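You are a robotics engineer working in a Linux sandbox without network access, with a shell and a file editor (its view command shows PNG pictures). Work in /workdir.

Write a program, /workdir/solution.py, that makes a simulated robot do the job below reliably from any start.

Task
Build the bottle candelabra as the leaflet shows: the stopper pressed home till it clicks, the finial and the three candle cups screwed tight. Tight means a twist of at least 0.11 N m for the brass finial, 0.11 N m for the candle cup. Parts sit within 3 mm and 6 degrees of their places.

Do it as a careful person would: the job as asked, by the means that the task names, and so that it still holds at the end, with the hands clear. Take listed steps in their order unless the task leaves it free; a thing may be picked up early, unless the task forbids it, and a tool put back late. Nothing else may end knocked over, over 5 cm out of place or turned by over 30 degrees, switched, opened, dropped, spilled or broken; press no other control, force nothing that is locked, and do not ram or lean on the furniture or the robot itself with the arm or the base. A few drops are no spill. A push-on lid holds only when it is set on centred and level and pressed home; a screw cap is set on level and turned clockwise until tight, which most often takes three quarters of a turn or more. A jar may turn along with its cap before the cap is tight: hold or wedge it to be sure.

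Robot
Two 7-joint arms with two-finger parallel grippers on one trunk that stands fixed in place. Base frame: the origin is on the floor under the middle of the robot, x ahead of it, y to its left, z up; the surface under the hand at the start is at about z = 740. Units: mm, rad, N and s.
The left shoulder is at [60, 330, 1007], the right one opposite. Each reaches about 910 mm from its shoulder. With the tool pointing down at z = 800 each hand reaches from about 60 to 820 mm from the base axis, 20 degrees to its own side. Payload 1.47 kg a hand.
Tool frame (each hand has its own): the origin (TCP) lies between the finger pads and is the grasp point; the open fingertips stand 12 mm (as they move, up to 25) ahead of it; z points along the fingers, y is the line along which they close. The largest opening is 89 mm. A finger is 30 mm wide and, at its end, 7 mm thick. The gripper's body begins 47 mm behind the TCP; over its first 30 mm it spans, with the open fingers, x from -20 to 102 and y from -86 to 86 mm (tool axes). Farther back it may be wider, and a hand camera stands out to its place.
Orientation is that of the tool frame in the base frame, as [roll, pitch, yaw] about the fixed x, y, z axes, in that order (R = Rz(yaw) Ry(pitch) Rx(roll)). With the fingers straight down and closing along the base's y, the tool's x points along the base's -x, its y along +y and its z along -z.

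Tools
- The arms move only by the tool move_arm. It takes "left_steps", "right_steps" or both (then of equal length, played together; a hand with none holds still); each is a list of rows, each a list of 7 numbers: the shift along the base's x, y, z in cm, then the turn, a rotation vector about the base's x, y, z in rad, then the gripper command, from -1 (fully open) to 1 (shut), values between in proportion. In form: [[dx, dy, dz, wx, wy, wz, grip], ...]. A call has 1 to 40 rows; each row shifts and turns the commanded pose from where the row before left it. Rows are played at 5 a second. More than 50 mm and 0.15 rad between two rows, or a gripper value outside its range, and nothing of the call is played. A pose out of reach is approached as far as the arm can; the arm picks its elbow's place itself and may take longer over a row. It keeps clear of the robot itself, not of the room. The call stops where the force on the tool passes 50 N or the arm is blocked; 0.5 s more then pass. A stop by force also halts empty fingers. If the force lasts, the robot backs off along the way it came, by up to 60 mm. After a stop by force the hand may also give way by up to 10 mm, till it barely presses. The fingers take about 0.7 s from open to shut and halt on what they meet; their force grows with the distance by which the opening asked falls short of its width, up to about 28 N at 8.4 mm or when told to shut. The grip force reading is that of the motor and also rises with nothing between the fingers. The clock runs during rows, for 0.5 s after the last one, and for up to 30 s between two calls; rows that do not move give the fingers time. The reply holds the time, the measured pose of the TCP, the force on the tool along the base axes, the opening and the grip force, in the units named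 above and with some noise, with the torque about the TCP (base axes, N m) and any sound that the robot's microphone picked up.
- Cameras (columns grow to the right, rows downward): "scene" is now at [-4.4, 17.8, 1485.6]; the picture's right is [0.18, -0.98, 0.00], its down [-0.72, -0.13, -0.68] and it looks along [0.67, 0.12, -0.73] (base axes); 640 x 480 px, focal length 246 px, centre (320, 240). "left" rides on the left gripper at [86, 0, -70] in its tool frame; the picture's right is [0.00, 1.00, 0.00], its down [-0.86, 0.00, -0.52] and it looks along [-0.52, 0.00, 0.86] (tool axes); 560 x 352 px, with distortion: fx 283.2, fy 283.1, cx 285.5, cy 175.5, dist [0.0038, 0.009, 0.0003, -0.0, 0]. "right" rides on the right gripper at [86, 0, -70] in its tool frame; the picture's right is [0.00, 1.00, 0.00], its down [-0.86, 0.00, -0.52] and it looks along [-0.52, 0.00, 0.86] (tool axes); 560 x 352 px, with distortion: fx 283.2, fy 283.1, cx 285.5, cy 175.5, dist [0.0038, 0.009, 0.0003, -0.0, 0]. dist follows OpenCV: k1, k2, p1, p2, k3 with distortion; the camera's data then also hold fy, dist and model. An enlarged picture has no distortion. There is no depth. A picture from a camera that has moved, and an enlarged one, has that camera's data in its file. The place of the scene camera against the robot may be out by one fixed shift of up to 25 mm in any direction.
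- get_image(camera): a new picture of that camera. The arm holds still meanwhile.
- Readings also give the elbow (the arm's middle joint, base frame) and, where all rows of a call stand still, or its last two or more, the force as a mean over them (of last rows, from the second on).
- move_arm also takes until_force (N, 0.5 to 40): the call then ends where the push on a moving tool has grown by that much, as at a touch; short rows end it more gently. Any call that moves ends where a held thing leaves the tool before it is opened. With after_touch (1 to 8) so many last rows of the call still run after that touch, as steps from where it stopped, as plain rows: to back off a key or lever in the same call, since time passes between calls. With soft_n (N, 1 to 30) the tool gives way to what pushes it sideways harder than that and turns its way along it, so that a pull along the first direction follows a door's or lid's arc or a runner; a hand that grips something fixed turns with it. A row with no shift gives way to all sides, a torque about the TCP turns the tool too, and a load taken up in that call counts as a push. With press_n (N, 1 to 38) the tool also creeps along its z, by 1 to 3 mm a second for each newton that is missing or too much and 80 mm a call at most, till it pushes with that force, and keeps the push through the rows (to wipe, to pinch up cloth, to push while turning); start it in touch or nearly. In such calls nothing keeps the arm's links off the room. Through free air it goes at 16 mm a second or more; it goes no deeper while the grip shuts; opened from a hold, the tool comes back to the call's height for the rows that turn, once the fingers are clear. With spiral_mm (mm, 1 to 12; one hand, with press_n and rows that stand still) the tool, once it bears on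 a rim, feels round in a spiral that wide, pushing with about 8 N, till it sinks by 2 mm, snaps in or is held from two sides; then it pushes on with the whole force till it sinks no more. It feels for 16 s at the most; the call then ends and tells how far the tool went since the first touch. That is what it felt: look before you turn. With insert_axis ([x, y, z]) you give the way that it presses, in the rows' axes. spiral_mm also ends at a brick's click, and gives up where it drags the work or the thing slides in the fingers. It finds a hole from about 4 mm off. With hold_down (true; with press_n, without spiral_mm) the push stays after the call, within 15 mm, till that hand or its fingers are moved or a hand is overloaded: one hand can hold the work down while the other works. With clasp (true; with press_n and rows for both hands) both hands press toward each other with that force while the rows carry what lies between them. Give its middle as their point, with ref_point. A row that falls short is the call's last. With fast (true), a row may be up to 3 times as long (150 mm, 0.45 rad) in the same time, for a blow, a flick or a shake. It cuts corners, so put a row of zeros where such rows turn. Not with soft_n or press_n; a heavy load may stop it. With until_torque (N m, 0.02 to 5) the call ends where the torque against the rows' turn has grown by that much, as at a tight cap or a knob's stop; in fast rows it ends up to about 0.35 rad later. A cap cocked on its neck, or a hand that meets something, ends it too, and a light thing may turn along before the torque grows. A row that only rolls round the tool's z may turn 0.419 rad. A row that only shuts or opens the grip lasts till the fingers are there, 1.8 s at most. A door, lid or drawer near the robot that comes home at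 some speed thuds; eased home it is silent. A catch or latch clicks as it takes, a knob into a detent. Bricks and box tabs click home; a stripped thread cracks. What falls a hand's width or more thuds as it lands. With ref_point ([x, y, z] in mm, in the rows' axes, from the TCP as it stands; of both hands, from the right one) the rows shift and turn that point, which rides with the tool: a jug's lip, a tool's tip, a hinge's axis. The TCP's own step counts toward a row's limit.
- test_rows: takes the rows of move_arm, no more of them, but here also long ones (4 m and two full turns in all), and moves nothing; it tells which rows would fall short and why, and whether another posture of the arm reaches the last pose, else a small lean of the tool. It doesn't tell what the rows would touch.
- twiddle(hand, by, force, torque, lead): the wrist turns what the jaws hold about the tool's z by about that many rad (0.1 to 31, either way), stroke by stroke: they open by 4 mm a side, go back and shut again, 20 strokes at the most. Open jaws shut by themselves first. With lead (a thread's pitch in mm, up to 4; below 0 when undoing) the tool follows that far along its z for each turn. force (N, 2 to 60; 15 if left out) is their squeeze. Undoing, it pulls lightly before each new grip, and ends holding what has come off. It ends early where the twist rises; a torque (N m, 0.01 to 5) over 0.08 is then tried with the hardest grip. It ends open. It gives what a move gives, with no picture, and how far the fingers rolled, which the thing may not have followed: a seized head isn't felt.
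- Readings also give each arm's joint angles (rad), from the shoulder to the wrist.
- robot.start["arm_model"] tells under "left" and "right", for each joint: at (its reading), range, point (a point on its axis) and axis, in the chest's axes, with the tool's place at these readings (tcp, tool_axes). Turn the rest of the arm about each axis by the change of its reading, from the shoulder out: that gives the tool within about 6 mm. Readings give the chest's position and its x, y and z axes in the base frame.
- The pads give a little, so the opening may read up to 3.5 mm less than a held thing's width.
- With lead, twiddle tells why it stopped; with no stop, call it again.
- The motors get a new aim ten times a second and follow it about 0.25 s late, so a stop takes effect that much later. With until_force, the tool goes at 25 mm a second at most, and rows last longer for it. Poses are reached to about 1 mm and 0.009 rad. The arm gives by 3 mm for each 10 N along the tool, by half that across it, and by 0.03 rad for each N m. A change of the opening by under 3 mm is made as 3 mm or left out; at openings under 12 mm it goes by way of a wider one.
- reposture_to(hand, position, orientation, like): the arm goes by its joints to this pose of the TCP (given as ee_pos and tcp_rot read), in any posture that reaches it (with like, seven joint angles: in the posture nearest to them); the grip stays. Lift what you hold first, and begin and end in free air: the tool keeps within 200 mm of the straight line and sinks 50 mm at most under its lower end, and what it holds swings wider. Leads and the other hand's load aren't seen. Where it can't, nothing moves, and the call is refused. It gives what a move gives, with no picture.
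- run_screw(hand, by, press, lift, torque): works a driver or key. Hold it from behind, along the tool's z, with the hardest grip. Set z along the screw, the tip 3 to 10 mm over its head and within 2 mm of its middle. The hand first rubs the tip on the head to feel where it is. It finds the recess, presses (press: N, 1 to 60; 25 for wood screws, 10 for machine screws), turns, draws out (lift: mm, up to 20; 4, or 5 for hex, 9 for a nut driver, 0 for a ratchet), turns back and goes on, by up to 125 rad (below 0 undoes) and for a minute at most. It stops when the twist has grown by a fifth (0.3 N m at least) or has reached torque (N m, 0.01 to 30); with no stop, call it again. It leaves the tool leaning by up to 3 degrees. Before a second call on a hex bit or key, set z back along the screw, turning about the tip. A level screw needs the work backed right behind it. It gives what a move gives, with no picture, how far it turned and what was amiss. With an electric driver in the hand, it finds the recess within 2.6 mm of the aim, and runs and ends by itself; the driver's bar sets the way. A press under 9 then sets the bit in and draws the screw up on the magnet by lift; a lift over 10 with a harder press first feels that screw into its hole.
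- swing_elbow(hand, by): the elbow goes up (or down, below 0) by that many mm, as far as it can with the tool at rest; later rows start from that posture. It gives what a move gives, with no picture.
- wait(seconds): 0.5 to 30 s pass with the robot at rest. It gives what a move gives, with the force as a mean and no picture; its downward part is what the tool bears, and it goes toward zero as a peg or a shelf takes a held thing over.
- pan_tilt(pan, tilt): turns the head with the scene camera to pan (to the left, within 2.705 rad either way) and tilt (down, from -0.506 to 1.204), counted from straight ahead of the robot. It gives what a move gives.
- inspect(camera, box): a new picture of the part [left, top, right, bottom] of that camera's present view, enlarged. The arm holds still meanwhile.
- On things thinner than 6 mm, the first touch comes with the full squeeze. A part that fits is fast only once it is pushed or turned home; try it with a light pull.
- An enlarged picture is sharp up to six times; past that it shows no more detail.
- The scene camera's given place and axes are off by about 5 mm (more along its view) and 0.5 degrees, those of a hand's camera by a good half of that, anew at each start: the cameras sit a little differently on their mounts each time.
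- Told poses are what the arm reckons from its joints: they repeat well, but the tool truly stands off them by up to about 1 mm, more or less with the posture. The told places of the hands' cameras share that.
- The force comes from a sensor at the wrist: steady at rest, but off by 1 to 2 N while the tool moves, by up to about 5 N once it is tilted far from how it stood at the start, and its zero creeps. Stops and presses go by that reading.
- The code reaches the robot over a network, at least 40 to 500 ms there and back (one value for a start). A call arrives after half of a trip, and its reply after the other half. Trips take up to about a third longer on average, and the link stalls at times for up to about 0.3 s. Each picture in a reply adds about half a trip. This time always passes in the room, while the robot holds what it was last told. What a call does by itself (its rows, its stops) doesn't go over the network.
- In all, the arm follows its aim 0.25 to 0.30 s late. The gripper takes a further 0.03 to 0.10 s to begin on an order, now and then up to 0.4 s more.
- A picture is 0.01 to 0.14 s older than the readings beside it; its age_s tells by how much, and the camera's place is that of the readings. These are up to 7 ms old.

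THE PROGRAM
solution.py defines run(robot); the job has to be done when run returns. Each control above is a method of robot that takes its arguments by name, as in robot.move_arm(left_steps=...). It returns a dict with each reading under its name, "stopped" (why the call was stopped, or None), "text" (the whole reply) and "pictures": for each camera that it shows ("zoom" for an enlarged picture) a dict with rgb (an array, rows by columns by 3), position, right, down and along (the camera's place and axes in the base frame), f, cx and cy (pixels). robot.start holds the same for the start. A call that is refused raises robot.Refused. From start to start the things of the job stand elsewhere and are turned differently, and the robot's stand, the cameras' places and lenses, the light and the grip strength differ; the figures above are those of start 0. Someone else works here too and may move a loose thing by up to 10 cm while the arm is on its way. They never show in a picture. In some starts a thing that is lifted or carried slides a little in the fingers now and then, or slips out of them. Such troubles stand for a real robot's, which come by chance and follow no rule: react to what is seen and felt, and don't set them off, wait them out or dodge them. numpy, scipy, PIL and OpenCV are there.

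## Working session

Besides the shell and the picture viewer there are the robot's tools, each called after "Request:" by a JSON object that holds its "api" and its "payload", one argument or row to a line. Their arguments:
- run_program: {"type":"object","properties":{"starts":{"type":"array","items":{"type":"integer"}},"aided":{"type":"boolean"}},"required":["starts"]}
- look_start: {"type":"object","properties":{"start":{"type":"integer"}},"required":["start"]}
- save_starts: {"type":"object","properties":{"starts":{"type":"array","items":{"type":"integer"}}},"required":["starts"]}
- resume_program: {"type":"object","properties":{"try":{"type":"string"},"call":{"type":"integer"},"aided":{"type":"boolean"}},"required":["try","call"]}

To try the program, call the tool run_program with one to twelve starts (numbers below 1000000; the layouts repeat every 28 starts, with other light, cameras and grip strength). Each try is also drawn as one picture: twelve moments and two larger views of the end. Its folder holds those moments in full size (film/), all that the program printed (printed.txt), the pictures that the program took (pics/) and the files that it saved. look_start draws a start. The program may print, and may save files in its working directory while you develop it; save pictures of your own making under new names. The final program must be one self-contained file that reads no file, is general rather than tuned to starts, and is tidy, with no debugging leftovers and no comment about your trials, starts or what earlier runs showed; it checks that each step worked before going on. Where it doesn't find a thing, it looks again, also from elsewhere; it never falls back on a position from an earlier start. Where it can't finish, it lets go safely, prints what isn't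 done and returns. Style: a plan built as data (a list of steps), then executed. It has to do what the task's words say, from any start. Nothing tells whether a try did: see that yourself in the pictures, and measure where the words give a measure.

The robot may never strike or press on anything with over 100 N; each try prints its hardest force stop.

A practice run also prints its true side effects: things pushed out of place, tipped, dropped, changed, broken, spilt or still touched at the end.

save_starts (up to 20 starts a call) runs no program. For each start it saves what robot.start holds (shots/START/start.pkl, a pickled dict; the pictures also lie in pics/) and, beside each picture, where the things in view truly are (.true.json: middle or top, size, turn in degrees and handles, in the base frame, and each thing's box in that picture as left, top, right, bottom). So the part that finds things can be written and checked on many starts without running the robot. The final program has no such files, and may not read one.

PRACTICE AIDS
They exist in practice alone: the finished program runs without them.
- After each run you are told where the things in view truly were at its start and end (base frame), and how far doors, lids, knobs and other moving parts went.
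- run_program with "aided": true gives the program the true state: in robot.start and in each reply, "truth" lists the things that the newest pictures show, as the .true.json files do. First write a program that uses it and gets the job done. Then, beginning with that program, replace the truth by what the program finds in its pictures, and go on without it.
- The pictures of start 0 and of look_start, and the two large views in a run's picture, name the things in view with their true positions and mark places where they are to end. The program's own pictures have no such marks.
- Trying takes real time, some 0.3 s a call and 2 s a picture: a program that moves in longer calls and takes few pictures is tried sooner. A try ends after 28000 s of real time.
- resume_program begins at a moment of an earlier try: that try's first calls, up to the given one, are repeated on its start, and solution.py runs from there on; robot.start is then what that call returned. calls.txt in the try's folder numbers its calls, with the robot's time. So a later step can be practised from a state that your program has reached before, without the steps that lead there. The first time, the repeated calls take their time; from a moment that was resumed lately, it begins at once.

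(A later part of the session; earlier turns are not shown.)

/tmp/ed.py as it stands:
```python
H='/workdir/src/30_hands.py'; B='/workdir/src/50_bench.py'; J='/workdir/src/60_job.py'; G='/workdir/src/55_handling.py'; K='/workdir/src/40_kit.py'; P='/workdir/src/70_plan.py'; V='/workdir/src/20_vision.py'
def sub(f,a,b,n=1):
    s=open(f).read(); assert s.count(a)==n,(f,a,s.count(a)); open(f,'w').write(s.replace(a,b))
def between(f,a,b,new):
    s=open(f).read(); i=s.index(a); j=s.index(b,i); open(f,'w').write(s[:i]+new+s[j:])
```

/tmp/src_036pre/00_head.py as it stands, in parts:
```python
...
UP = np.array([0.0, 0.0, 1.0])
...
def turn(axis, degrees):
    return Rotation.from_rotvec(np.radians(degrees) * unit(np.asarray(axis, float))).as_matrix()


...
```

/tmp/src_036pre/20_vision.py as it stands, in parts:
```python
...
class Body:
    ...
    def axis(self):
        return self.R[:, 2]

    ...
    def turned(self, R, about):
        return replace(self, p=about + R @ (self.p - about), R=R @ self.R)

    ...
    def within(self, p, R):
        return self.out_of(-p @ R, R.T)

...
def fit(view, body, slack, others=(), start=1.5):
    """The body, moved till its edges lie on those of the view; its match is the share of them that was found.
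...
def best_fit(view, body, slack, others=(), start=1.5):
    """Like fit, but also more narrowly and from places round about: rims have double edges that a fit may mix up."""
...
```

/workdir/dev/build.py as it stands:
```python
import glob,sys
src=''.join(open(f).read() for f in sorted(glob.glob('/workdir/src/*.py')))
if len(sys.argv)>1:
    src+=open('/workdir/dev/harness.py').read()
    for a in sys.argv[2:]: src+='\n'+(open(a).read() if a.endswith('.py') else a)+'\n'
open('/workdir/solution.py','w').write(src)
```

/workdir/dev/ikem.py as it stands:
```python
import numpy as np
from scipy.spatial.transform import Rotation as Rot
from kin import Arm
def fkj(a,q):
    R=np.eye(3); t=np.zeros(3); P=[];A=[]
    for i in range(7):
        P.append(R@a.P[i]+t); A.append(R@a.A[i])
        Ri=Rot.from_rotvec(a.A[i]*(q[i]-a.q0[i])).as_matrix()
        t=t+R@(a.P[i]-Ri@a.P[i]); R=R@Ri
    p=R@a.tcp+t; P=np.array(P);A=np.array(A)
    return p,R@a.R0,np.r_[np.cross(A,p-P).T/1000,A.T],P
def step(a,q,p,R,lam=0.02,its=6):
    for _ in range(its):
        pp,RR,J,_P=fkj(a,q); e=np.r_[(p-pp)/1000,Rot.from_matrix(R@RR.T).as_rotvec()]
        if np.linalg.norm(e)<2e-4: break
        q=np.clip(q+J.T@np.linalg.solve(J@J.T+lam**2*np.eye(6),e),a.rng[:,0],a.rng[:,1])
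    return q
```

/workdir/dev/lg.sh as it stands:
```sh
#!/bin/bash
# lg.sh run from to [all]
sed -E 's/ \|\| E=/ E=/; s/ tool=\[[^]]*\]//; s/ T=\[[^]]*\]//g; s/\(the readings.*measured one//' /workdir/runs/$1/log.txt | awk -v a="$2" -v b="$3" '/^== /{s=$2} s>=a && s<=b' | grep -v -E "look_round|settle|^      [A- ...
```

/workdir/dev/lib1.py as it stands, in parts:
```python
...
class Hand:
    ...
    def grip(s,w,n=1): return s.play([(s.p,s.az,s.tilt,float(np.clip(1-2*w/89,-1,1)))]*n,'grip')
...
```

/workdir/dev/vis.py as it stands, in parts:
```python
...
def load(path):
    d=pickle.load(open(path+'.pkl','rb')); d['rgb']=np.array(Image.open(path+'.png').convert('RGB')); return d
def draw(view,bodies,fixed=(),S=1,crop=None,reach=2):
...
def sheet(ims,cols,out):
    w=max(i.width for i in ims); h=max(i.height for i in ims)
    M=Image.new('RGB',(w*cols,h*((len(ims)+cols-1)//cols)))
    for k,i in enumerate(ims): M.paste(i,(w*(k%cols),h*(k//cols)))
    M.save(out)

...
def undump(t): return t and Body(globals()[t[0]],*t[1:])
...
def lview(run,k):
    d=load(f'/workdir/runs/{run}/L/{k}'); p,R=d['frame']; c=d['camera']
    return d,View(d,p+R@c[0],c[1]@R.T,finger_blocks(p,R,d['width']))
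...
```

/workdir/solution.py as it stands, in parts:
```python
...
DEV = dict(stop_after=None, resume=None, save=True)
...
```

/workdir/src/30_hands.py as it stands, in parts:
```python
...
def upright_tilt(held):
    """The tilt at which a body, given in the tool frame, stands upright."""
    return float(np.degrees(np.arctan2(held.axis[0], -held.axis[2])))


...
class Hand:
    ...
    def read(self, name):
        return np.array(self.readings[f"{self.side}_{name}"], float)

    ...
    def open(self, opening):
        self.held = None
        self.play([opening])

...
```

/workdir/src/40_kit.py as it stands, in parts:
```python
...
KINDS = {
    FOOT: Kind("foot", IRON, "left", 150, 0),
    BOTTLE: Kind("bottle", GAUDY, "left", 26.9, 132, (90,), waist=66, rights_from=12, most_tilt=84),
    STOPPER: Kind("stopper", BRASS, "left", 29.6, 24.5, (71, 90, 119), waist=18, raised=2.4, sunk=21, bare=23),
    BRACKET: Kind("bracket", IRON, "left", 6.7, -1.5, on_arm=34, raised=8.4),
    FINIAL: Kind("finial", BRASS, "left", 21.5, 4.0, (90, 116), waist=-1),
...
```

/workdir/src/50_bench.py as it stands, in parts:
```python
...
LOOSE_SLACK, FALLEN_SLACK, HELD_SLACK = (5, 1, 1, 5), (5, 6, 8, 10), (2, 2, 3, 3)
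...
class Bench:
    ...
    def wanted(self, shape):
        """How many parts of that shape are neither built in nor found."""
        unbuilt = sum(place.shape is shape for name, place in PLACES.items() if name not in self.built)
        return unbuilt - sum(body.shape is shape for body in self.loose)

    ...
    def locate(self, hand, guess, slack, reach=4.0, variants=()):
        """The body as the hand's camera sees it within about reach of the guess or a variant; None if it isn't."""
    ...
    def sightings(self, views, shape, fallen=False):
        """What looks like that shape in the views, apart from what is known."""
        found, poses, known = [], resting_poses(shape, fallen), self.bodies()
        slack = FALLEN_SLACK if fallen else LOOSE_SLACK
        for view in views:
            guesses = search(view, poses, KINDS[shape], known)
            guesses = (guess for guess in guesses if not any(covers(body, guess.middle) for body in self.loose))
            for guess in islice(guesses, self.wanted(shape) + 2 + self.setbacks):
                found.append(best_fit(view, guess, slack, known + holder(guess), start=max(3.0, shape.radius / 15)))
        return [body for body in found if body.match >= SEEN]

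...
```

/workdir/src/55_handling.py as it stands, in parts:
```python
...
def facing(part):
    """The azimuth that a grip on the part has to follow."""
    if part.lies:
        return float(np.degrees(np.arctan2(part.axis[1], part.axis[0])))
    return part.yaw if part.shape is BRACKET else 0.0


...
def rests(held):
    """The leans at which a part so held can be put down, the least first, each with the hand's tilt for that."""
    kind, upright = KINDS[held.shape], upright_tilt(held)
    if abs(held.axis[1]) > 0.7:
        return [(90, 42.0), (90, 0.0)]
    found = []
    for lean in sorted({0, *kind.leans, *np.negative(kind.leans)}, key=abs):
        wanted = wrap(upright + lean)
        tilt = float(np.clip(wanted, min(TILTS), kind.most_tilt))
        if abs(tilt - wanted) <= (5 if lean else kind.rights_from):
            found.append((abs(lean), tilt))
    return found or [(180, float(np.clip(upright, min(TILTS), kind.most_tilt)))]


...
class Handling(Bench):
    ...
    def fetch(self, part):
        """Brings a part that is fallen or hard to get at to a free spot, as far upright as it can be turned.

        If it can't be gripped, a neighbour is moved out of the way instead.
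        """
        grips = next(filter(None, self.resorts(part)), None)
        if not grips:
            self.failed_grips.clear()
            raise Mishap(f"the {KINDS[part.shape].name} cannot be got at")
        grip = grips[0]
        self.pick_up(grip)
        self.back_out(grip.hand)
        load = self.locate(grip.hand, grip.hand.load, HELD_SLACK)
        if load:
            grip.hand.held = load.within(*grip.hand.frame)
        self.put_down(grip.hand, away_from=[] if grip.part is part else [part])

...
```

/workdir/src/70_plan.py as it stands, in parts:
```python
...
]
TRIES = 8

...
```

```bash
cd /workdir && cat > /tmp/e4.py <<'E'
exec(open('/tmp/ed.py').read())
sub(G,'''        if abs(tilt - wanted) <= (5 if lean else kind.rights_from):
''','''        if np.hypot(tilt - wanted, 0 if lean % 180 else askew) <= (5 if lean else kind.rights_from):
''')
sub(G,'''    kind, upright = KINDS[held.shape], upright_tilt(held)
    if abs(held.axis[1]) > 0.7:
''','''    kind, upright, askew = KINDS[held.shape], upright_tilt(held), np.degrees(np.arcsin(abs(held.axis[1])))
    if askew > 45:
''')
sub(G,'''        load = self.locate(grip.hand, grip.hand.load, HELD_SLACK)
        if load:
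''','''        load = grip.hand.load
        variants = [load.turned(turn(UP, yaw), load.middle) for yaw in range(-50, 51, 10) if load.lies]
        if load := self.locate(grip.hand, load, HELD_SLACK, variants=variants):
''')
sub(B,"self.wanted(shape) + 2 + self.setbacks)","self.wanted(shape) + 2 + min(self.setbacks, 3))")
sub(P,"TRIES = 8","TRIES = 12")
E
python3 /tmp/e4.py && cat > /tmp/t1.py <<'E'
exec(open('/workdir/dev/vis.py').read())
ims=[]
for k in (17,24,34,43):
    d,v=lview('037_start28',k); load=undump(d['guess']); others=[undump(o) for o in d['others']]
    variants=[load.turned(turn(UP,yaw),load.middle) for yaw in range(-50,51,10)]
    gs=sorted((load,*variants),key=lambda b:-fit(v,b,HELD_SLACK,others,4).match)
    b=max((best_fit(v,b,HELD_SLACK,others,4) for b in gs[:2]),key=lambda b:b.match)
    held=b.within(*d['frame'])
    print(k,round(b.match,2),b.middle,round(b.lean),round(facing(b)),rests(held),np.degrees(np.arcsin(abs(held.axis[1]))))
    ims.append(draw(v,[b]))
sheet(ims,2,'/tmp/m.png')
E
python3 /tmp/t1.py
```

```text
17 0.89 [655.32 211.79 813.04] 71 -127 [(np.int64(71), -0.9257641103103538), (np.int64(90), -19.925764110310354)] 21.2913149292062Traceback (most recent call last):
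  File "/tmp/t1.py", line 4, in <module>
    d,v=lview('037_start28',k); load=undump(d['guess']); others=[undump(o) for o in d['others']]
        ~~~~~^^^^^^^^^^^^^^^^^
  File "<string>", line 51, in lview
TypeError: 'Body' object is not callable
```

View /tmp/m.png

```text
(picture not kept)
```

```bash
cd /workdir && sed -i 's/\bload\b/ld/g' /tmp/t1.py && python3 /tmp/t1.py; W=170 dev/lg.sh 037_start27 3 4 all | grep -v "_play\|swing_elbow\|reposture\|settle\|CANDLE\|PAN\|CUP" | cut -c1-170 | head -40
```

```text
17 0.89 [655.32 211.79 813.04] 71 -127 [(np.int64(71), -0.9257641103103538), (np.int64(90), -19.925764110310354)] 21.2913149292062
24 0.85 [589.11 253.27 811.83] 115 -95 [(np.int64(71), 46.01472714392497), (np.int64(90), 27.014727143924972), (np.int64(119), -1.985272856075028)] 20.769656068838394
34 0.74 [709.59 189.25 813.2 ] 71 -48 [(90, 42.0), (90, 0.0)] 71.21460856039195
43 0.89 [572.37 276.96 813.32] 71 -152 [(71, -32.606070383589525), (90, -13.606070383589525), (119, 15.393929616410475)] 0.32954820362142556
== 3 set the stopper into the bottle (call 43, t 95)
   L7 pick_up STOPPER m=0.93 p=[574.3 205.8 751.0] d=[-0.9 1.3 0.1] lean=0.4 yaw=-0.1 | true [575 205] z[751 807] yaw 0.0 tilt 0
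   L8 pick_up STOPPER m=0.93 p=[574.6 205.5 751.1] d=[0.3 -0.3 0.2] lean=0.4 yaw=-0.2 | true [575 205] z[751 807] yaw 0.0 tilt 0
   DROP in row 4 of 10 at [661.6 105.7 976.0]
   MISHAP the part slipped out of the fingers
   L9 look_over STOPPER m=0.49 FAIL p=[680.7 71.0 884.0] d=[-3.1 -0.5 -3.0] lean=0.2 yaw=-0.0 | true [607 173] z[742 811] yaw 33.0 tilt 28
   L10 look_over STOPPER m=0.42 FAIL p=[684.1 71.2 885.9] d=[0.3 -0.3 -1.1] lean=0.0 yaw=0.0 | true [607 173] z[742 811] yaw 33.0 tilt 28
   L11 look_over STOPPER m=0.57 p=[610.0 175.2 755.1] d=[6.3 1.3 6.5] lean=12.1 yaw=-0.4 | true [607 173] z[742 811] yaw 33.0 tilt 28
   L12 admit STOPPER m=0.52 FAIL p=[609.8 175.3 755.2] d=[-0.2 0.1 0.1] lean=11.9 yaw=-0.4 | true [607 173] z[742 811] yaw 33.0 tilt 28
   L13 look_over STOPPER m=0.51 FAIL p=[611.9 174.4 741.8] d=[5.8 1.6 -2.5] lean=11.0 yaw=0.0 | true [607 173] z[742 811] yaw 33.0 tilt 28
   L14 look_over STOPPER m=0.14 FAIL p=[609.7 157.9 791.8] d=[7.1 9.3 42.3] lean=177.0 yaw=179.8 | true [607 173] z[742 811] yaw 33.0 tilt 28
   L15 look_over STOPPER m=0.12 FAIL p=[617.7 134.8 804.1] d=[6.4 -3.2 55.8] lean=168.0 yaw=-179.7 | true [607 173] z[742 811] yaw 33.0 tilt 28
   L16 look_over STOPPER m=0.38 FAIL p=[961.0 370.9 761.2] d=[3.5 59.4 -4.2] lean=95.0 yaw=-74.1 | true [607 173] z[742 811] yaw 33.0 tilt 28
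   L17 look_over STOPPER m=0.55 FAIL p=[609.2 178.8 786.8] d=[7.1 4.0 35.7] lean=169.3 yaw=-179.7 | true [607 173] z[742 811] yaw 33.0 tilt 28
   L18 look_over STOPPER m=0.10 FAIL p=[560.6 114.3 746.4] d=[5.6 1.5 -4.7] lean=5.9 yaw=0.0 | true [607 173] z[742 811] yaw 33.0 tilt 28
   L19 look_over STOPPER m=0.18 FAIL p=[603.3 158.6 789.3] d=[7.0 9.7 41.0] lean=177.1 yaw=-179.9 | true [607 173] z[742 811] yaw 33.0 tilt 28
   L20 look_over STOPPER m=0.58 p=[612.2 171.5 755.2] d=[4.7 1.2 8.9] lean=14.8 yaw=0.8 | true [607 173] z[742 811] yaw 33.0 tilt 28
   L21 admit STOPPER m=0.50 FAIL p=[612.3 171.8 755.4] d=[0.2 0.3 0.3] lean=15.2 yaw=0.9 | true [607 173] z[742 811] yaw 33.0 tilt 28
   SURVEY (S16) cpu 245
   MISHAP no stopper is to be seen
   L22 look_over STOPPER m=0.42 FAIL p=[684.4 71.1 883.6] d=[0.5 -0.4 -3.4] lean=0.1 yaw=-0.0 | true [607 173] z[742 811] yaw 33.0 tilt 28
   L23 look_over STOPPER m=0.40 FAIL p=[685.0 74.6 888.0] d=[1.1 3.1 1.0] lean=0.1 yaw=0.0 | true [607 173] z[742 811] yaw 33.0 tilt 28
   L24 look_over STOPPER m=0.68 p=[610.4 171.2 743.2] d=[6.7 -2.8 -5.4] lean=9.1 yaw=0.0 | true [607 173] z[742 811] yaw 33.0 tilt 28
   L25 admit STOPPER m=0.61 p=[610.5 171.8 743.2] d=[0.0 0.7 -0.1] lean=9.5 yaw=0.1 | true [607 173] z[742 811] yaw 33.0 tilt 28
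   L26 look_over STOPPER m=0.13 FAIL p=[617.4 145.8 763.4] d=[12.4 -1.5 14.6] lean=11.8 yaw=0.1 | true [607 173] z[742 811] yaw 33.0 tilt 28
   L27 look_over STOPPER m=0.93 p=[617.7 167.1 751.7] d=[7.5 -3.2 -0.7] lean=28.3 yaw=3.1 | true [607 173] z[742 811] yaw 33.0 tilt 28
   SURVEY (S20) cpu 118
      STOPPER m=0.93 p=[617.7 167.1 751.7] lean=28 yaw=3 | true [607 173] z[742 811] yaw 33.0 tilt 28
   L28 pick_up STOPPER m=0.89 p=[618.1 166.5 751.8] d=[0.4 -0.5 0.0] lean=28.5 yaw=3.0 | true [607 173] z[742 811] yaw 33.0 tilt 28
   L29 pick_up STOPPER m=0.88 p=[618.4 166.4 751.8] d=[0.3 -0.2 -0.0] lean=28.5 yaw=2.9 | true [607 173] z[742 811] yaw 33.0 tilt 28
   L30 fetch STOPPER m=0.87 p=[617.4 166.5 801.3] d=[3.3 3.9 0.1] lean=28.2 yaw=-21.1 | true [606 172] z[792 861] yaw 33.0 tilt 28
   L31 pick_up STOPPER m=0.89 p=[647.3 244.5 748.9] d=[0.2 5.5 0.3] lean=0.2 yaw=19.6 | true [648 244] z[749 805] yaw 72.0 tilt 0
   L32 pick_up STOPPER m=0.94 p=[647.8 244.3 748.8] d=[0.4 -0.2 -0.1] lean=0.2 yaw=19.6 | true [648 244] z[749 805] yaw 72.0 tilt 0
   L33 line_up STOPPER m=0.95 p=[667.1 99.1 922.2] d=[-0.3 -0.0 0.5] lean=0.4 yaw=5.7 | true [668 98] z[922 978] yaw 58.0 tilt 0
   L34 line_up BOTTLE m=0.76 p=[683.7 71.8 759.2] d=[-0.2 0.2 0.2] lean=0.2 yaw=-0.0 | true [685 70] z[759 909] yaw -12.0 tilt 0
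   L35 set_on STOPPER m=0.94 p=[684.7 71.2 888.5] d=[-0.2 -0.1 -0.1] lean=0.2 yaw=5.7 | true [685 71] z[888 944] yaw 58.0 tilt 0
== 4 press the stopper home (call 176, t 534)
   L36 press_home STOPPER m=0.90 p=[684.7 71.4 888.4] d=[0.8 -0.1 -0.1] lean=0.3 yaw=0.0 | true [685 71] z[888 944] yaw 58.0 tilt 0
```

```bash
cd /workdir && cat > /tmp/e5.py <<'E'
exec(open('/tmp/ed.py').read())
sub(G,'''    kind, upright, askew = KINDS[held.shape], upright_tilt(held), np.degrees(np.arcsin(abs(held.axis[1])))
''','''    kind, upright = KINDS[held.shape], upright_tilt(held)
    askew = np.degrees(np.arcsin(min(abs(held.axis[1]), 1)))
''')
E
python3 /tmp/e5.py; sed -n 60,135p dev/mock2.py | cut -c1-220; (ONCE="stopper cup candle" timeout 400 python3 dev/mock2.py 3 & ONCE="bracket finial pan" timeout 400 python3 dev/mock2.py 4; wait) 2>&1 | cut -c1-200 | tail -30
```

```text
                    b=b.shifted(np.r_[np.clip(p[:2]+s.rng.normal(0,70,2),(500,-270),(790,400)),0])
                    if all(np.linalg.norm(level(b.middle-o.middle))>max(b.shape.radius,b.shape.height/2*b.lies)+o.shape.radius+3 for o in WORLD+HOLD): break
                WORLD.append(b); s.note(f'drop {KINDS[shape].name} to {f_(b.p,0)} lean {b.lean:.0f}')
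        s.st['time']+=.8
        return s.st
    def reposture_to(s,hand,position,orientation,like):
        s.n+=1; s.st=dict(s.st,stopped=None); a=s.arm[hand]; goal=np.array(position),Rot.from_euler('xyz',orientation).as_matrix()
        q=step(a,np.array(like),*goal,lam=.05,its=200); p0=s.st[hand+'_ee_pos']; d=goal[0]-p0; dev=0; low=2000
        for t in np.linspace(0,1,20):
            p=a.fk(s.q[hand]+t*(q-s.q[hand]))[0]; dev=max(dev,np.linalg.norm(p-p0-d*np.clip((p-p0)@d/max(d@d,1),0,1))); low=min(low,p[2])
        if VERB>1 or dev>60 and s.n>6: s.note(f'reposture {hand} dev {dev:.0f} low {low:.0f} from {f_(s.q[hand])} to {f_(q)}')
        s.stat['repost']+=1; s.q[hand]=q; s.cmd[hand]=s.report(hand); s.st['time']+=3.5; return s.st
    def swing_elbow(s,hand,by):
        s.n+=1; s.st=dict(s.st,stopped=None); a=s.arm[hand]; q=s.q[hand]; goal=fkj(a,q)[:2]
        for _ in range(300):
            _,_,J,P=fkj(a,q); n=np.linalg.svd(J)[2][-1]*.03
            c=max((step(a,np.clip(q+k*n,a.rng[:,0],a.rng[:,1]),*goal) for k in(1,-1)),key=lambda c:fkj(a,c)[3][3,2]*np.sign(by))
            if (fkj(a,c)[3][3,2]-P[3,2])*np.sign(by)<.05 or (np.minimum(c-a.rng[:,0],a.rng[:,1]-c)<.05).any(): break
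            q=c
        if VERB>1: print(f'     swing {f_(s.q[hand])} to {f_(q)}')
        s.stat['swing']=s.stat.get('swing',0)+1; s.q[hand]=q; s.report(hand); s.st['time']+=2; return s.st
    def get_image(s,camera): return dict(s.st,pictures=s.start['pictures'])
    def inspect(s,camera,box):
        assert 0<=box[0]<box[2]<=560.001 and 0<=box[1]<box[3]<=352.001,box
        return dict(s.st,pictures={'zoom':dict(s.start['pictures'][camera],rgb=np.zeros((8,8,3)))})
Z=748.6; WORLD=[]; JOB=[None]
home={FOOT:[(685,70,Z)],BOTTLE:[(710,210,Z)],STOPPER:[(575,205,751)],FINIAL:[(570,135,Z)],BRACKET:[(645,315,757)],
 PAN:[(575,y,Z) for y in(-65,-143,-221)],CUP:[(647,y,Z) for y in(-75,-145,-215)],CANDLE:[(725,y,Z) for y in(-80,-145,-210)]}
HOLD=[Body(HOLDERS[sh],np.array([*p[:2],Z])) for sh in HOLDERS for p in home[sh]]
Bench.sightings=lambda s,views,shape,fallen=False:[replace(b,match=.9) for b in WORLD if b.shape is shape and (fallen or b.stands)]
G['best_fit']=G['fit']=lambda view,body,*a,**k:replace(body,match=.9)
_init=Job.__init__
def init(s,r): JOB[0]=s; _init(s,r)
Job.__init__=init
_pick=Handling.pick_up
def pick(s,grip):
    r=grip.hand.robot; b=min((b for b in WORLD if b.shape is grip.part.shape),key=lambda b:distance(b,grip.part))
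    if b.shape in(PAN,CUP,FINIAL) and b.stands and r.rng.random()<TROUBLE:
        s.park(s.other(grip.hand)); s.travel(grip.hand,grip.standoff)
        for _ in range(200):
            c=b.shifted(r.rng.uniform(30,100)*heading(r.rng.uniform(0,360)))
            if c.p[0]>540 and all(np.linalg.norm(level(c.p-o.p))>b.shape.radius+o.shape.radius+5 for o in WORLD+HOLD if o is not b): WORLD.remove(b); WORLD.append(c); r.note(f'moved to {f_(c.p,0)}'); raise Mishap('moved'
    _pick(s,grip); WORLD.remove(b)
Handling.pick_up=pick
_put=Handling.put_down
def put(s,hand,**k): _put(s,hand,**k); WORLD.append(s.loose[-1])
Handling.put_down=put
_sits=Job.sits
Job.sits=lambda s,name,side:(was:=name in s.built,_sits(s,name,side),was or s.built.remove(name))[0] 
_strain=Hand.strain; _routes=Hand.routes; TRIED=[]
def strain(s,poses): v=_strain(s,poses); TRIED.append(v); return v
Hand.strain=strain
_travel=Bench.travel
def travel(s,hand,goal,*a,**k):
    s.back_out(hand); TRIED.clear(); st=hand.aim; q=hand.read('joint angles')
    try: _travel(s,hand,goal,*a,**k)
    finally:
        if len(TRIED)>1: hand.robot.note(f"DETOUR{' BAD' if min(TRIED)>1 else ''} {hand.side[0]} {f_(st.p,0)} {st.azimuth:.0f}/{st.tilt:.0f} > {f_(goal.p,0)} {goal.azimuth:.0f}/{goal.tilt:.0f} n={len(TRIED)} {TRIED[0]:.2
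Bench.travel=travel
G['print']=lambda *a:(VERB and print(*a),JOB[0].hands['left'].robot.notes.append(' '.join(a)))
_co=G['carry_out']
def co(job,words,*a): VERB>1 and print('==',words); return _co(job,words,*a)
G['carry_out']=co
G['PLAN']=PLAN[:STOP+1]
for seed in map(int,sys.argv[1:]):
    WORLD[:]=[Body(sh,np.array(p,float)) for sh in home for p in home[sh]]
    r=M(seed); G['run'](r)
    print(seed,r.notes[-1][:60],'time',round(r.st['time']),'calls',r.n,{k:round(float(v),2) for k,v in r.stat.items() if k not in('dev','near')})
    if not VERB: [print('   ',n[:190]) for n in r.notes[:-1] if ONCE and ' drop ' in n and 'built' not in r.notes[-1] or 'BAD' in n or 'SHORT' in n or 'ELBOW' in n or 'reposture' in n or n.startswith(('Trying','Going')) 
4 Not done: set pan 3 on its stud; start cup 1 on its thread;  time 985 calls 290 {'elbow': -448.79, 'repost': 88.0, 'q1': 1.43, 'low': 1023.14, 'swing': 6.0}
    #37 set_on/line_up/back_out drop bracket to 738 367 749 lean 0
    #117 set_on/line_up/travel drop pan to 790 65 749 lean 0
    Trying to set pan 3 on its stud: the pan cannot be got at.
    Trying to set pan 3 on its stud: the pan cannot be got at.
    Trying to set pan 3 on its stud: the pan cannot be got at.
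    Trying to set pan 3 on its stud: the pan cannot be got at.
    Trying to set pan 3 on its stud: the pan cannot be got at.
    Trying to set pan 3 on its stud: the pan cannot be got at.
    Trying to set pan 3 on its stud: the pan cannot be got at.
    Trying to set pan 3 on its stud: the pan cannot be got at.
    Trying to set pan 3 on its stud: the pan cannot be got at.
    Trying to set pan 3 on its stud: the pan cannot be got at.
    Trying to set pan 3 on its stud: the pan cannot be got at.
    Trying to set pan 3 on its stud: the pan cannot be got at.
3 The candelabra is built. time 1361 calls 467 {'elbow': -459.01, 'repost': 30.0, 'q1': 1.41, 'low': 1023.25, 'swing': 20.0}
    #47 set_on/take/pick_up DETOUR BAD l 643 216 801 -31/42 > 648 213 848 -38/0 n=55 1.02>1.02
```

```bash
cd /workdir && python3 dev/build.py && python3 -m py_compile solution.py && awk 'length>120' solution.py | wc -l; grep -c "DEV\|pickle" solution.py; cp solution.py /tmp/sol_038.py; cp -r src /tmp/src_038; md5sum solution.py
```

```text
0
0
7f2f4587696acdb4675c629b7e1fd6dc  solution.py
```

Request:
{"api": "run_program", "payload": {
  "starts": [2014,2019,2024,2029]
}}

```text
start 2014: the program ran to its end; ended at 1260 s after 573 calls; force stops 0; side effects: none; picture: runs/038_start2014/film.png
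truly, at the start (base frame, mm): small banded bottle middle [710.0, 210.0, 824.0], turned 0.0 degrees; three-armed bracket middle [663.0, 315.0, 775.0], turned -90.0 degrees; drip pan middle [575.0, -65.0, 754.0], turned 0.0 degrees; short red candle middle [725.0, -80.0, 784.0], turned 0.0 degrees; drip pan middle [575.0, -143.0, 754.0], turned 0.0 degrees; short red candle middle [725.0, -145.0, 784.0], turned 0.0 degrees; drip pan middle [575.0, -221.0, 754.0], turned 0.0 degrees; short red candle middle [725.0, -210.0, 784.0], turned 0.0 degrees; brass stopper middle [575.0, 205.0, 779.0], turned 0.0 degrees; brass finial middle [570.0, 135.0, 765.0], turned 0.0 degrees; candle cup middle [647.0, -75.0, 765.0], turned 0.0 degrees; candle cup middle [647.0, -145.0, 765.0], turned 0.0 degrees; candle cup middle [647.0, -215.0, 765.0], turned 0.0 degrees; work board middle [650.0, 70.0, 756.0], turned -90.0 degrees; iron foot middle [685.0, 70.0, 766.0], turned -90.0 degrees
truly, at the end (base frame, mm): small banded bottle middle [685.0, 69.0, 834.0], turned -12.0 degrees; three-armed bracket middle [703.0, 69.0, 939.0], turned -90.0 degrees; drip pan middle [756.0, 70.0, 954.0], turned -6.0 degrees; short red candle middle [757.0, 69.0, 999.0], turned -31.0 degrees; drip pan middle [649.0, 131.0, 954.0], turned 9.0 degrees; short red candle middle [648.0, 131.0, 999.0], turned 43.0 degrees; drip pan middle [649.0, 7.0, 954.0], turned 18.0 degrees; short red candle middle [649.0, 6.0, 999.0], turned 19.0 degrees; brass stopper middle [685.0, 69.0, 915.0], turned 3.0 degrees; brass finial middle [685.0, 69.0, 953.0], turned -113.0 degrees; candle cup middle [757.0, 69.0, 968.0], turned -4.0 degrees; candle cup middle [649.0, 131.0, 968.0], turned 59.0 degrees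; candle cup middle [649.0, 7.0, 968.0], turned 41.0 degrees; tea towel middle [677.0, -489.0, 761.0], its own corners [[565.0, -495.0, 741.0], [656.0, -537.0, 741.0], [805.0, -512.0, 741.0], [662.0, -516.0, 799.0]], 20% lying open; folded yellow t-shirt middle [668.0, 608.0, 771.0], turned -89.0 degrees; folded yellow t-shirt middle [679.0, 601.0, 750.0], turned -91.0 degrees
The candelabra is built.

start 2019: the program ran to its end; ended at 1194 s after 567 calls; force stops 0; side effects: none; picture: runs/038_start2019/film.png
truly, at the start (base frame, mm): small banded bottle middle [710.0, 210.0, 824.0], turned 0.0 degrees; three-armed bracket middle [663.0, 315.0, 775.0], turned -90.0 degrees; drip pan middle [575.0, -65.0, 754.0], turned 0.0 degrees; short red candle middle [725.0, -80.0, 784.0], turned 0.0 degrees; drip pan middle [575.0, -143.0, 754.0], turned 0.0 degrees; short red candle middle [725.0, -145.0, 784.0], turned 0.0 degrees; drip pan middle [575.0, -221.0, 754.0], turned 0.0 degrees; short red candle middle [725.0, -210.0, 784.0], turned 0.0 degrees; brass stopper middle [575.0, 205.0, 779.0], turned 0.0 degrees; brass finial middle [570.0, 135.0, 765.0], turned 0.0 degrees; candle cup middle [647.0, -75.0, 765.0], turned 0.0 degrees; candle cup middle [647.0, -145.0, 765.0], turned 0.0 degrees; candle cup middle [647.0, -215.0, 765.0], turned 0.0 degrees; work board middle [650.0, 70.0, 756.0], turned -90.0 degrees; iron foot middle [685.0, 70.0, 766.0], turned -90.0 degrees
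truly, at the end (base frame, mm): small banded bottle middle [685.0, 69.0, 834.0], turned -12.0 degrees; three-armed bracket middle [703.0, 70.0, 939.0], turned -90.0 degrees; drip pan middle [757.0, 70.0, 954.0], turned -6.0 degrees; short red candle middle [756.0, 70.0, 999.0], turned -52.0 degrees; drip pan middle [650.0, 132.0, 954.0], turned 8.0 degrees; short red candle middle [649.0, 132.0, 999.0], turned 43.0 degrees; drip pan middle [649.0, 8.0, 954.0], turned 16.0 degrees; short red candle middle [648.0, 7.0, 999.0], turned 20.0 degrees; brass stopper middle [685.0, 69.0, 915.0], turned 12.0 degrees; brass finial middle [685.0, 69.0, 953.0], turned 69.0 degrees; candle cup middle [757.0, 69.0, 968.0], turned 2.0 degrees; candle cup middle [649.0, 132.0, 968.0], turned 59.0 degrees; candle cup middle [648.0, 7.0, 968.0], turned 42.0 degrees; tea towel middle [677.0, -489.0, 761.0], its own corners [[565.0, -495.0, 741.0], [656.0, -537.0, 741.0], [805.0, -512.0, 741.0], [662.0, -516.0, 799.0]], 20% lying open; folded yellow t-shirt middle [668.0, 608.0, 771.0], turned -89.0 degrees; folded yellow t-shirt middle [679.0, 601.0, 750.0], turned -91.0 degrees
The candelabra is built.

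start 2024: the program ran to its end; ended at 1273 s after 576 calls; force stops 0; side effects: none; picture: runs/038_start2024/film.png
truly, at the start (base frame, mm): small banded bottle middle [710.0, 210.0, 824.0], turned 0.0 degrees; three-armed bracket middle [663.0, 315.0, 775.0], turned -90.0 degrees; drip pan middle [575.0, -65.0, 754.0], turned 0.0 degrees; short red candle middle [725.0, -80.0, 784.0], turned 0.0 degrees; drip pan middle [575.0, -143.0, 754.0], turned 0.0 degrees; short red candle middle [725.0, -145.0, 784.0], turned 0.0 degrees; drip pan middle [575.0, -221.0, 754.0], turned 0.0 degrees; short red candle middle [725.0, -210.0, 784.0], turned 0.0 degrees; brass stopper middle [575.0, 205.0, 779.0], turned 0.0 degrees; brass finial middle [570.0, 135.0, 765.0], turned 0.0 degrees; candle cup middle [647.0, -75.0, 765.0], turned 0.0 degrees; candle cup middle [647.0, -145.0, 765.0], turned 0.0 degrees; candle cup middle [647.0, -215.0, 765.0], turned 0.0 degrees; iron foot middle [685.0, 70.0, 766.0], turned -90.0 degrees; work board middle [650.0, 70.0, 756.0], turned -90.0 degrees
truly, at the end (base frame, mm): small banded bottle middle [685.0, 70.0, 834.0], turned -12.0 degrees; three-armed bracket middle [702.0, 71.0, 939.0], turned -90.0 degrees; drip pan middle [756.0, 71.0, 954.0], turned -6.0 degrees; short red candle middle [756.0, 71.0, 999.0], turned -31.0 degrees; drip pan middle [649.0, 132.0, 954.0], turned 9.0 degrees; short red candle middle [648.0, 133.0, 999.0], turned 43.0 degrees; drip pan middle [648.0, 9.0, 954.0], turned 18.0 degrees; short red candle middle [648.0, 8.0, 999.0], turned 20.0 degrees; brass stopper middle [685.0, 70.0, 915.0], turned 11.0 degrees; brass finial middle [685.0, 70.0, 953.0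], turned -164.0 degrees; candle cup middle [756.0, 71.0, 968.0], turned -1.0 degrees; candle cup middle [648.0, 133.0, 968.0], turned 43.0 degrees; candle cup middle [648.0, 8.0, 968.0], turned 43.0 degrees; tea towel middle [677.0, -489.0, 761.0], its own corners [[565.0, -495.0, 741.0], [656.0, -537.0, 741.0], [805.0, -512.0, 741.0], [662.0, -516.0, 799.0]], 20% lying open; folded yellow t-shirt middle [668.0, 608.0, 771.0], turned -89.0 degrees; folded yellow t-shirt middle [679.0, 601.0, 750.0], turned -91.0 degrees
Trying to start cup 2 on its thread: the cup is not where it was seen.
The candelabra is built.

start 2029: the program ran to its end; ended at 1218 s after 577 calls; force stops 0; side effects: none; picture: runs/038_start2029/film.png
truly, at the start (base frame, mm): small banded bottle middle [710.0, 210.0, 824.0], turned 0.0 degrees; three-armed bracket middle [663.0, 315.0, 775.0], turned -90.0 degrees; drip pan middle [575.0, -65.0, 754.0], turned 0.0 degrees; short red candle middle [725.0, -80.0, 784.0], turned 0.0 degrees; drip pan middle [575.0, -143.0, 754.0], turned 0.0 degrees; short red candle middle [725.0, -145.0, 784.0], turned 0.0 degrees; drip pan middle [575.0, -221.0, 754.0], turned 0.0 degrees; short red candle middle [725.0, -210.0, 784.0], turned 0.0 degrees; brass stopper middle [575.0, 205.0, 779.0], turned 0.0 degrees; brass finial middle [570.0, 135.0, 765.0], turned 0.0 degrees; candle cup middle [647.0, -75.0, 765.0], turned 0.0 degrees; candle cup middle [647.0, -145.0, 765.0], turned 0.0 degrees; candle cup middle [647.0, -215.0, 765.0], turned 0.0 degrees; work board middle [650.0, 70.0, 756.0], turned -90.0 degrees; iron foot middle [685.0, 70.0, 766.0], turned -90.0 degrees
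truly, at the end (base frame, mm): small banded bottle middle [685.0, 68.0, 834.0], turned -14.0 degrees; three-armed bracket middle [704.0, 68.0, 939.0], turned -92.0 degrees; drip pan middle [758.0, 67.0, 954.0], turned -8.0 degrees; short red candle middle [758.0, 66.0, 999.0], turned -31.0 degrees; drip pan middle [652.0, 132.0, 954.0], turned 7.0 degrees; short red candle middle [651.0, 131.0, 999.0], turned 43.0 degrees; drip pan middle [648.0, 8.0, 954.0], turned 16.0 degrees; short red candle middle [648.0, 7.0, 999.0], turned 20.0 degrees; brass stopper middle [685.0, 68.0, 915.0], turned 9.0 degrees; brass finial middle [685.0, 68.0, 953.0], turned -113.0 degrees; candle cup middle [758.0, 66.0, 968.0], turned 0.0 degrees; candle cup middle [651.0, 132.0, 968.0], turned 59.0 degrees; candle cup middle [648.0, 7.0, 968.0], turned 41.0 degrees; tea towel middle [677.0, -489.0, 761.0], its own corners [[565.0, -495.0, 741.0], [656.0, -537.0, 741.0], [805.0, -512.0, 741.0], [662.0, -516.0, 799.0]], 20% lying open; folded yellow t-shirt middle [668.0, 608.0, 771.0], turned -89.0 degrees; folded yellow t-shirt middle [679.0, 601.0, 750.0], turned -91.0 degrees
The candelabra is built.
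```

```bash
cd /workdir && for r in 037_start26 037_start27 037_start29; do echo $r; sed -n '/== 7 /,/== 8 /p' runs/$r/log.txt | sed 's/ || E=.*//' | awk '{print}' | grep "^#" | tail -9 | sed -E 's/p=\[[^ ]* [^ ]* ([^]]*)\] e=\[[^]]*\]/z=\1/' | cut -c1-170; done
```

```text
037_start26
#300 [779] _play l39 z=965.3 az=117.5/117 t=-0.2 F=[0.7 0.3 0.5] T=[-0.04 0.02 0.03] w=21.6  
#301 [787] _play l38 z=964.5 az=-177.0/-178 t=0.1 F=[-1.2 -0.2 0.5] T=[-0.14 0.02 0.00] w=21.6  
#302 [788] _play l1 z=965.0 az=-177.0/-178 t=0.0 F=[0.0 0.5 0.3] T=[-0.10 -0.01 0.01] w=33.7  
#303 [797] _play l39 z=965.4 az=117.5/117 t=-0.3 F=[-0.1 0.5 0.4] T=[-0.11 -0.02 0.03] w=21.9  
#304 [802] _play l38 z=965.1 az=-0.3/-178 t=-0.2 F=[0.5 0.1 0.7] T=[-0.15 0.04 -0.18] w=20.7 row 16 (left hand): the torque grew by the amount asked; the commanded pose i
#305 [803] _play l1 z=965.0 az=-0.3/-0 t=-0.2 F=[0.1 0.5 0.2] T=[-0.10 0.00 0.01] w=33.2  
#306 [805] _play l6 z=964.6 az=-35.4/-36 t=-0.1 F=[-0.2 -0.2 0.3] T=[-0.11 0.01 -0.01] w=20.7  
#307 [807] _play l4 z=964.7 az=-59.0/-60 t=0.0 F=[-0.4 -0.2 0.3] T=[-0.13 0.01 0.27] w=21.6  
#308 [808] _play l1 z=964.9 az=-59.5/-60 t=0.0 F=[0.0 0.4 0.2] T=[-0.08 -0.01 0.02] w=32.8  
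037_start27
#343 [1002] _play l39 z=965.9 az=117.2/117 t=0.1 F=[-0.1 -0.2 0.2] T=[0.09 -0.09 0.01] w=21.6  
#344 [1010] _play l38 z=965.5 az=-177.5/-178 t=-0.0 F=[-0.2 -0.6 0.1] T=[0.09 -0.05 0.00] w=21.6  
#345 [1011] _play l1 z=965.5 az=-177.5/-178 t=-0.0 F=[-0.3 -0.6 0.1] T=[0.09 -0.06 0.01] w=33.5  
#346 [1020] _play l39 z=965.5 az=117.3/117 t=0.1 F=[-0.4 -1.2 0.1] T=[0.06 -0.08 0.01] w=20.9  
#347 [1024] _play l38 z=965.1 az=15.5/-178 t=-0.1 F=[-0.9 -0.3 -0.2] T=[0.06 -0.11 -0.16] w=20.9 row 14 (left hand): the torque grew by the amount asked; the commanded po
#348 [1026] _play l1 z=965.2 az=15.5/15 t=-0.1 F=[-0.4 -0.5 0.0] T=[0.07 -0.07 0.00] w=33.1  
#349 [1029] _play l8 z=966.0 az=-35.4/-36 t=0.0 F=[0.0 -0.3 -0.2] T=[0.08 -0.06 0.01] w=22.0  
#350 [1030] _play l4 z=965.9 az=-58.8/-60 t=-0.1 F=[-0.4 -1.0 0.3] T=[0.07 -0.03 0.23] w=20.9  
#351 [1031] _play l1 z=965.9 az=-59.5/-60 t=-0.1 F=[-0.1 -0.8 0.2] T=[0.11 -0.01 0.01] w=33.1  
037_start29
#241 [694] _play l39 z=966.7 az=117.3/117 t=0.1 F=[0.2 1.2 0.0] T=[-0.12 0.01 0.00] w=21.1  
#242 [703] _play l38 z=965.7 az=-177.6/-178 t=0.1 F=[-0.6 0.6 -0.1] T=[-0.10 -0.05 0.01] w=21.1  
#243 [705] _play l1 z=965.8 az=-177.5/-178 t=0.1 F=[-0.3 0.8 0.3] T=[-0.11 -0.05 0.00] w=33.3  
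#244 [714] _play l39 z=965.6 az=117.2/117 t=0.2 F=[-0.2 0.4 0.2] T=[-0.08 -0.03 0.01] w=21.5  
#245 [719] _play l38 z=965.3 az=-9.3/-178 t=0.3 F=[0.0 1.3 0.1] T=[-0.12 -0.04 -0.20] w=20.7 row 17 (left hand): the torque grew by the amount asked; the commanded pose i
#246 [720] _play l1 z=965.4 az=-8.7/-9 t=0.3 F=[-0.4 0.7 0.4] T=[-0.09 -0.08 -0.01] w=33.3  
#247 [723] _play l5 z=965.5 az=-35.3/-36 t=0.2 F=[-0.1 0.9 0.4] T=[-0.10 0.00 -0.03] w=21.5  
#248 [725] _play l4 z=965.5 az=-58.8/-60 t=0.2 F=[-0.5 0.1 0.1] T=[-0.08 -0.04 0.30] w=21.1  
#249 [726] _play l1 z=965.5 az=-59.3/-60 t=0.2 F=[-0.1 0.6 -0.1] T=[-0.08 -0.02 -0.01] w=33.3  
```

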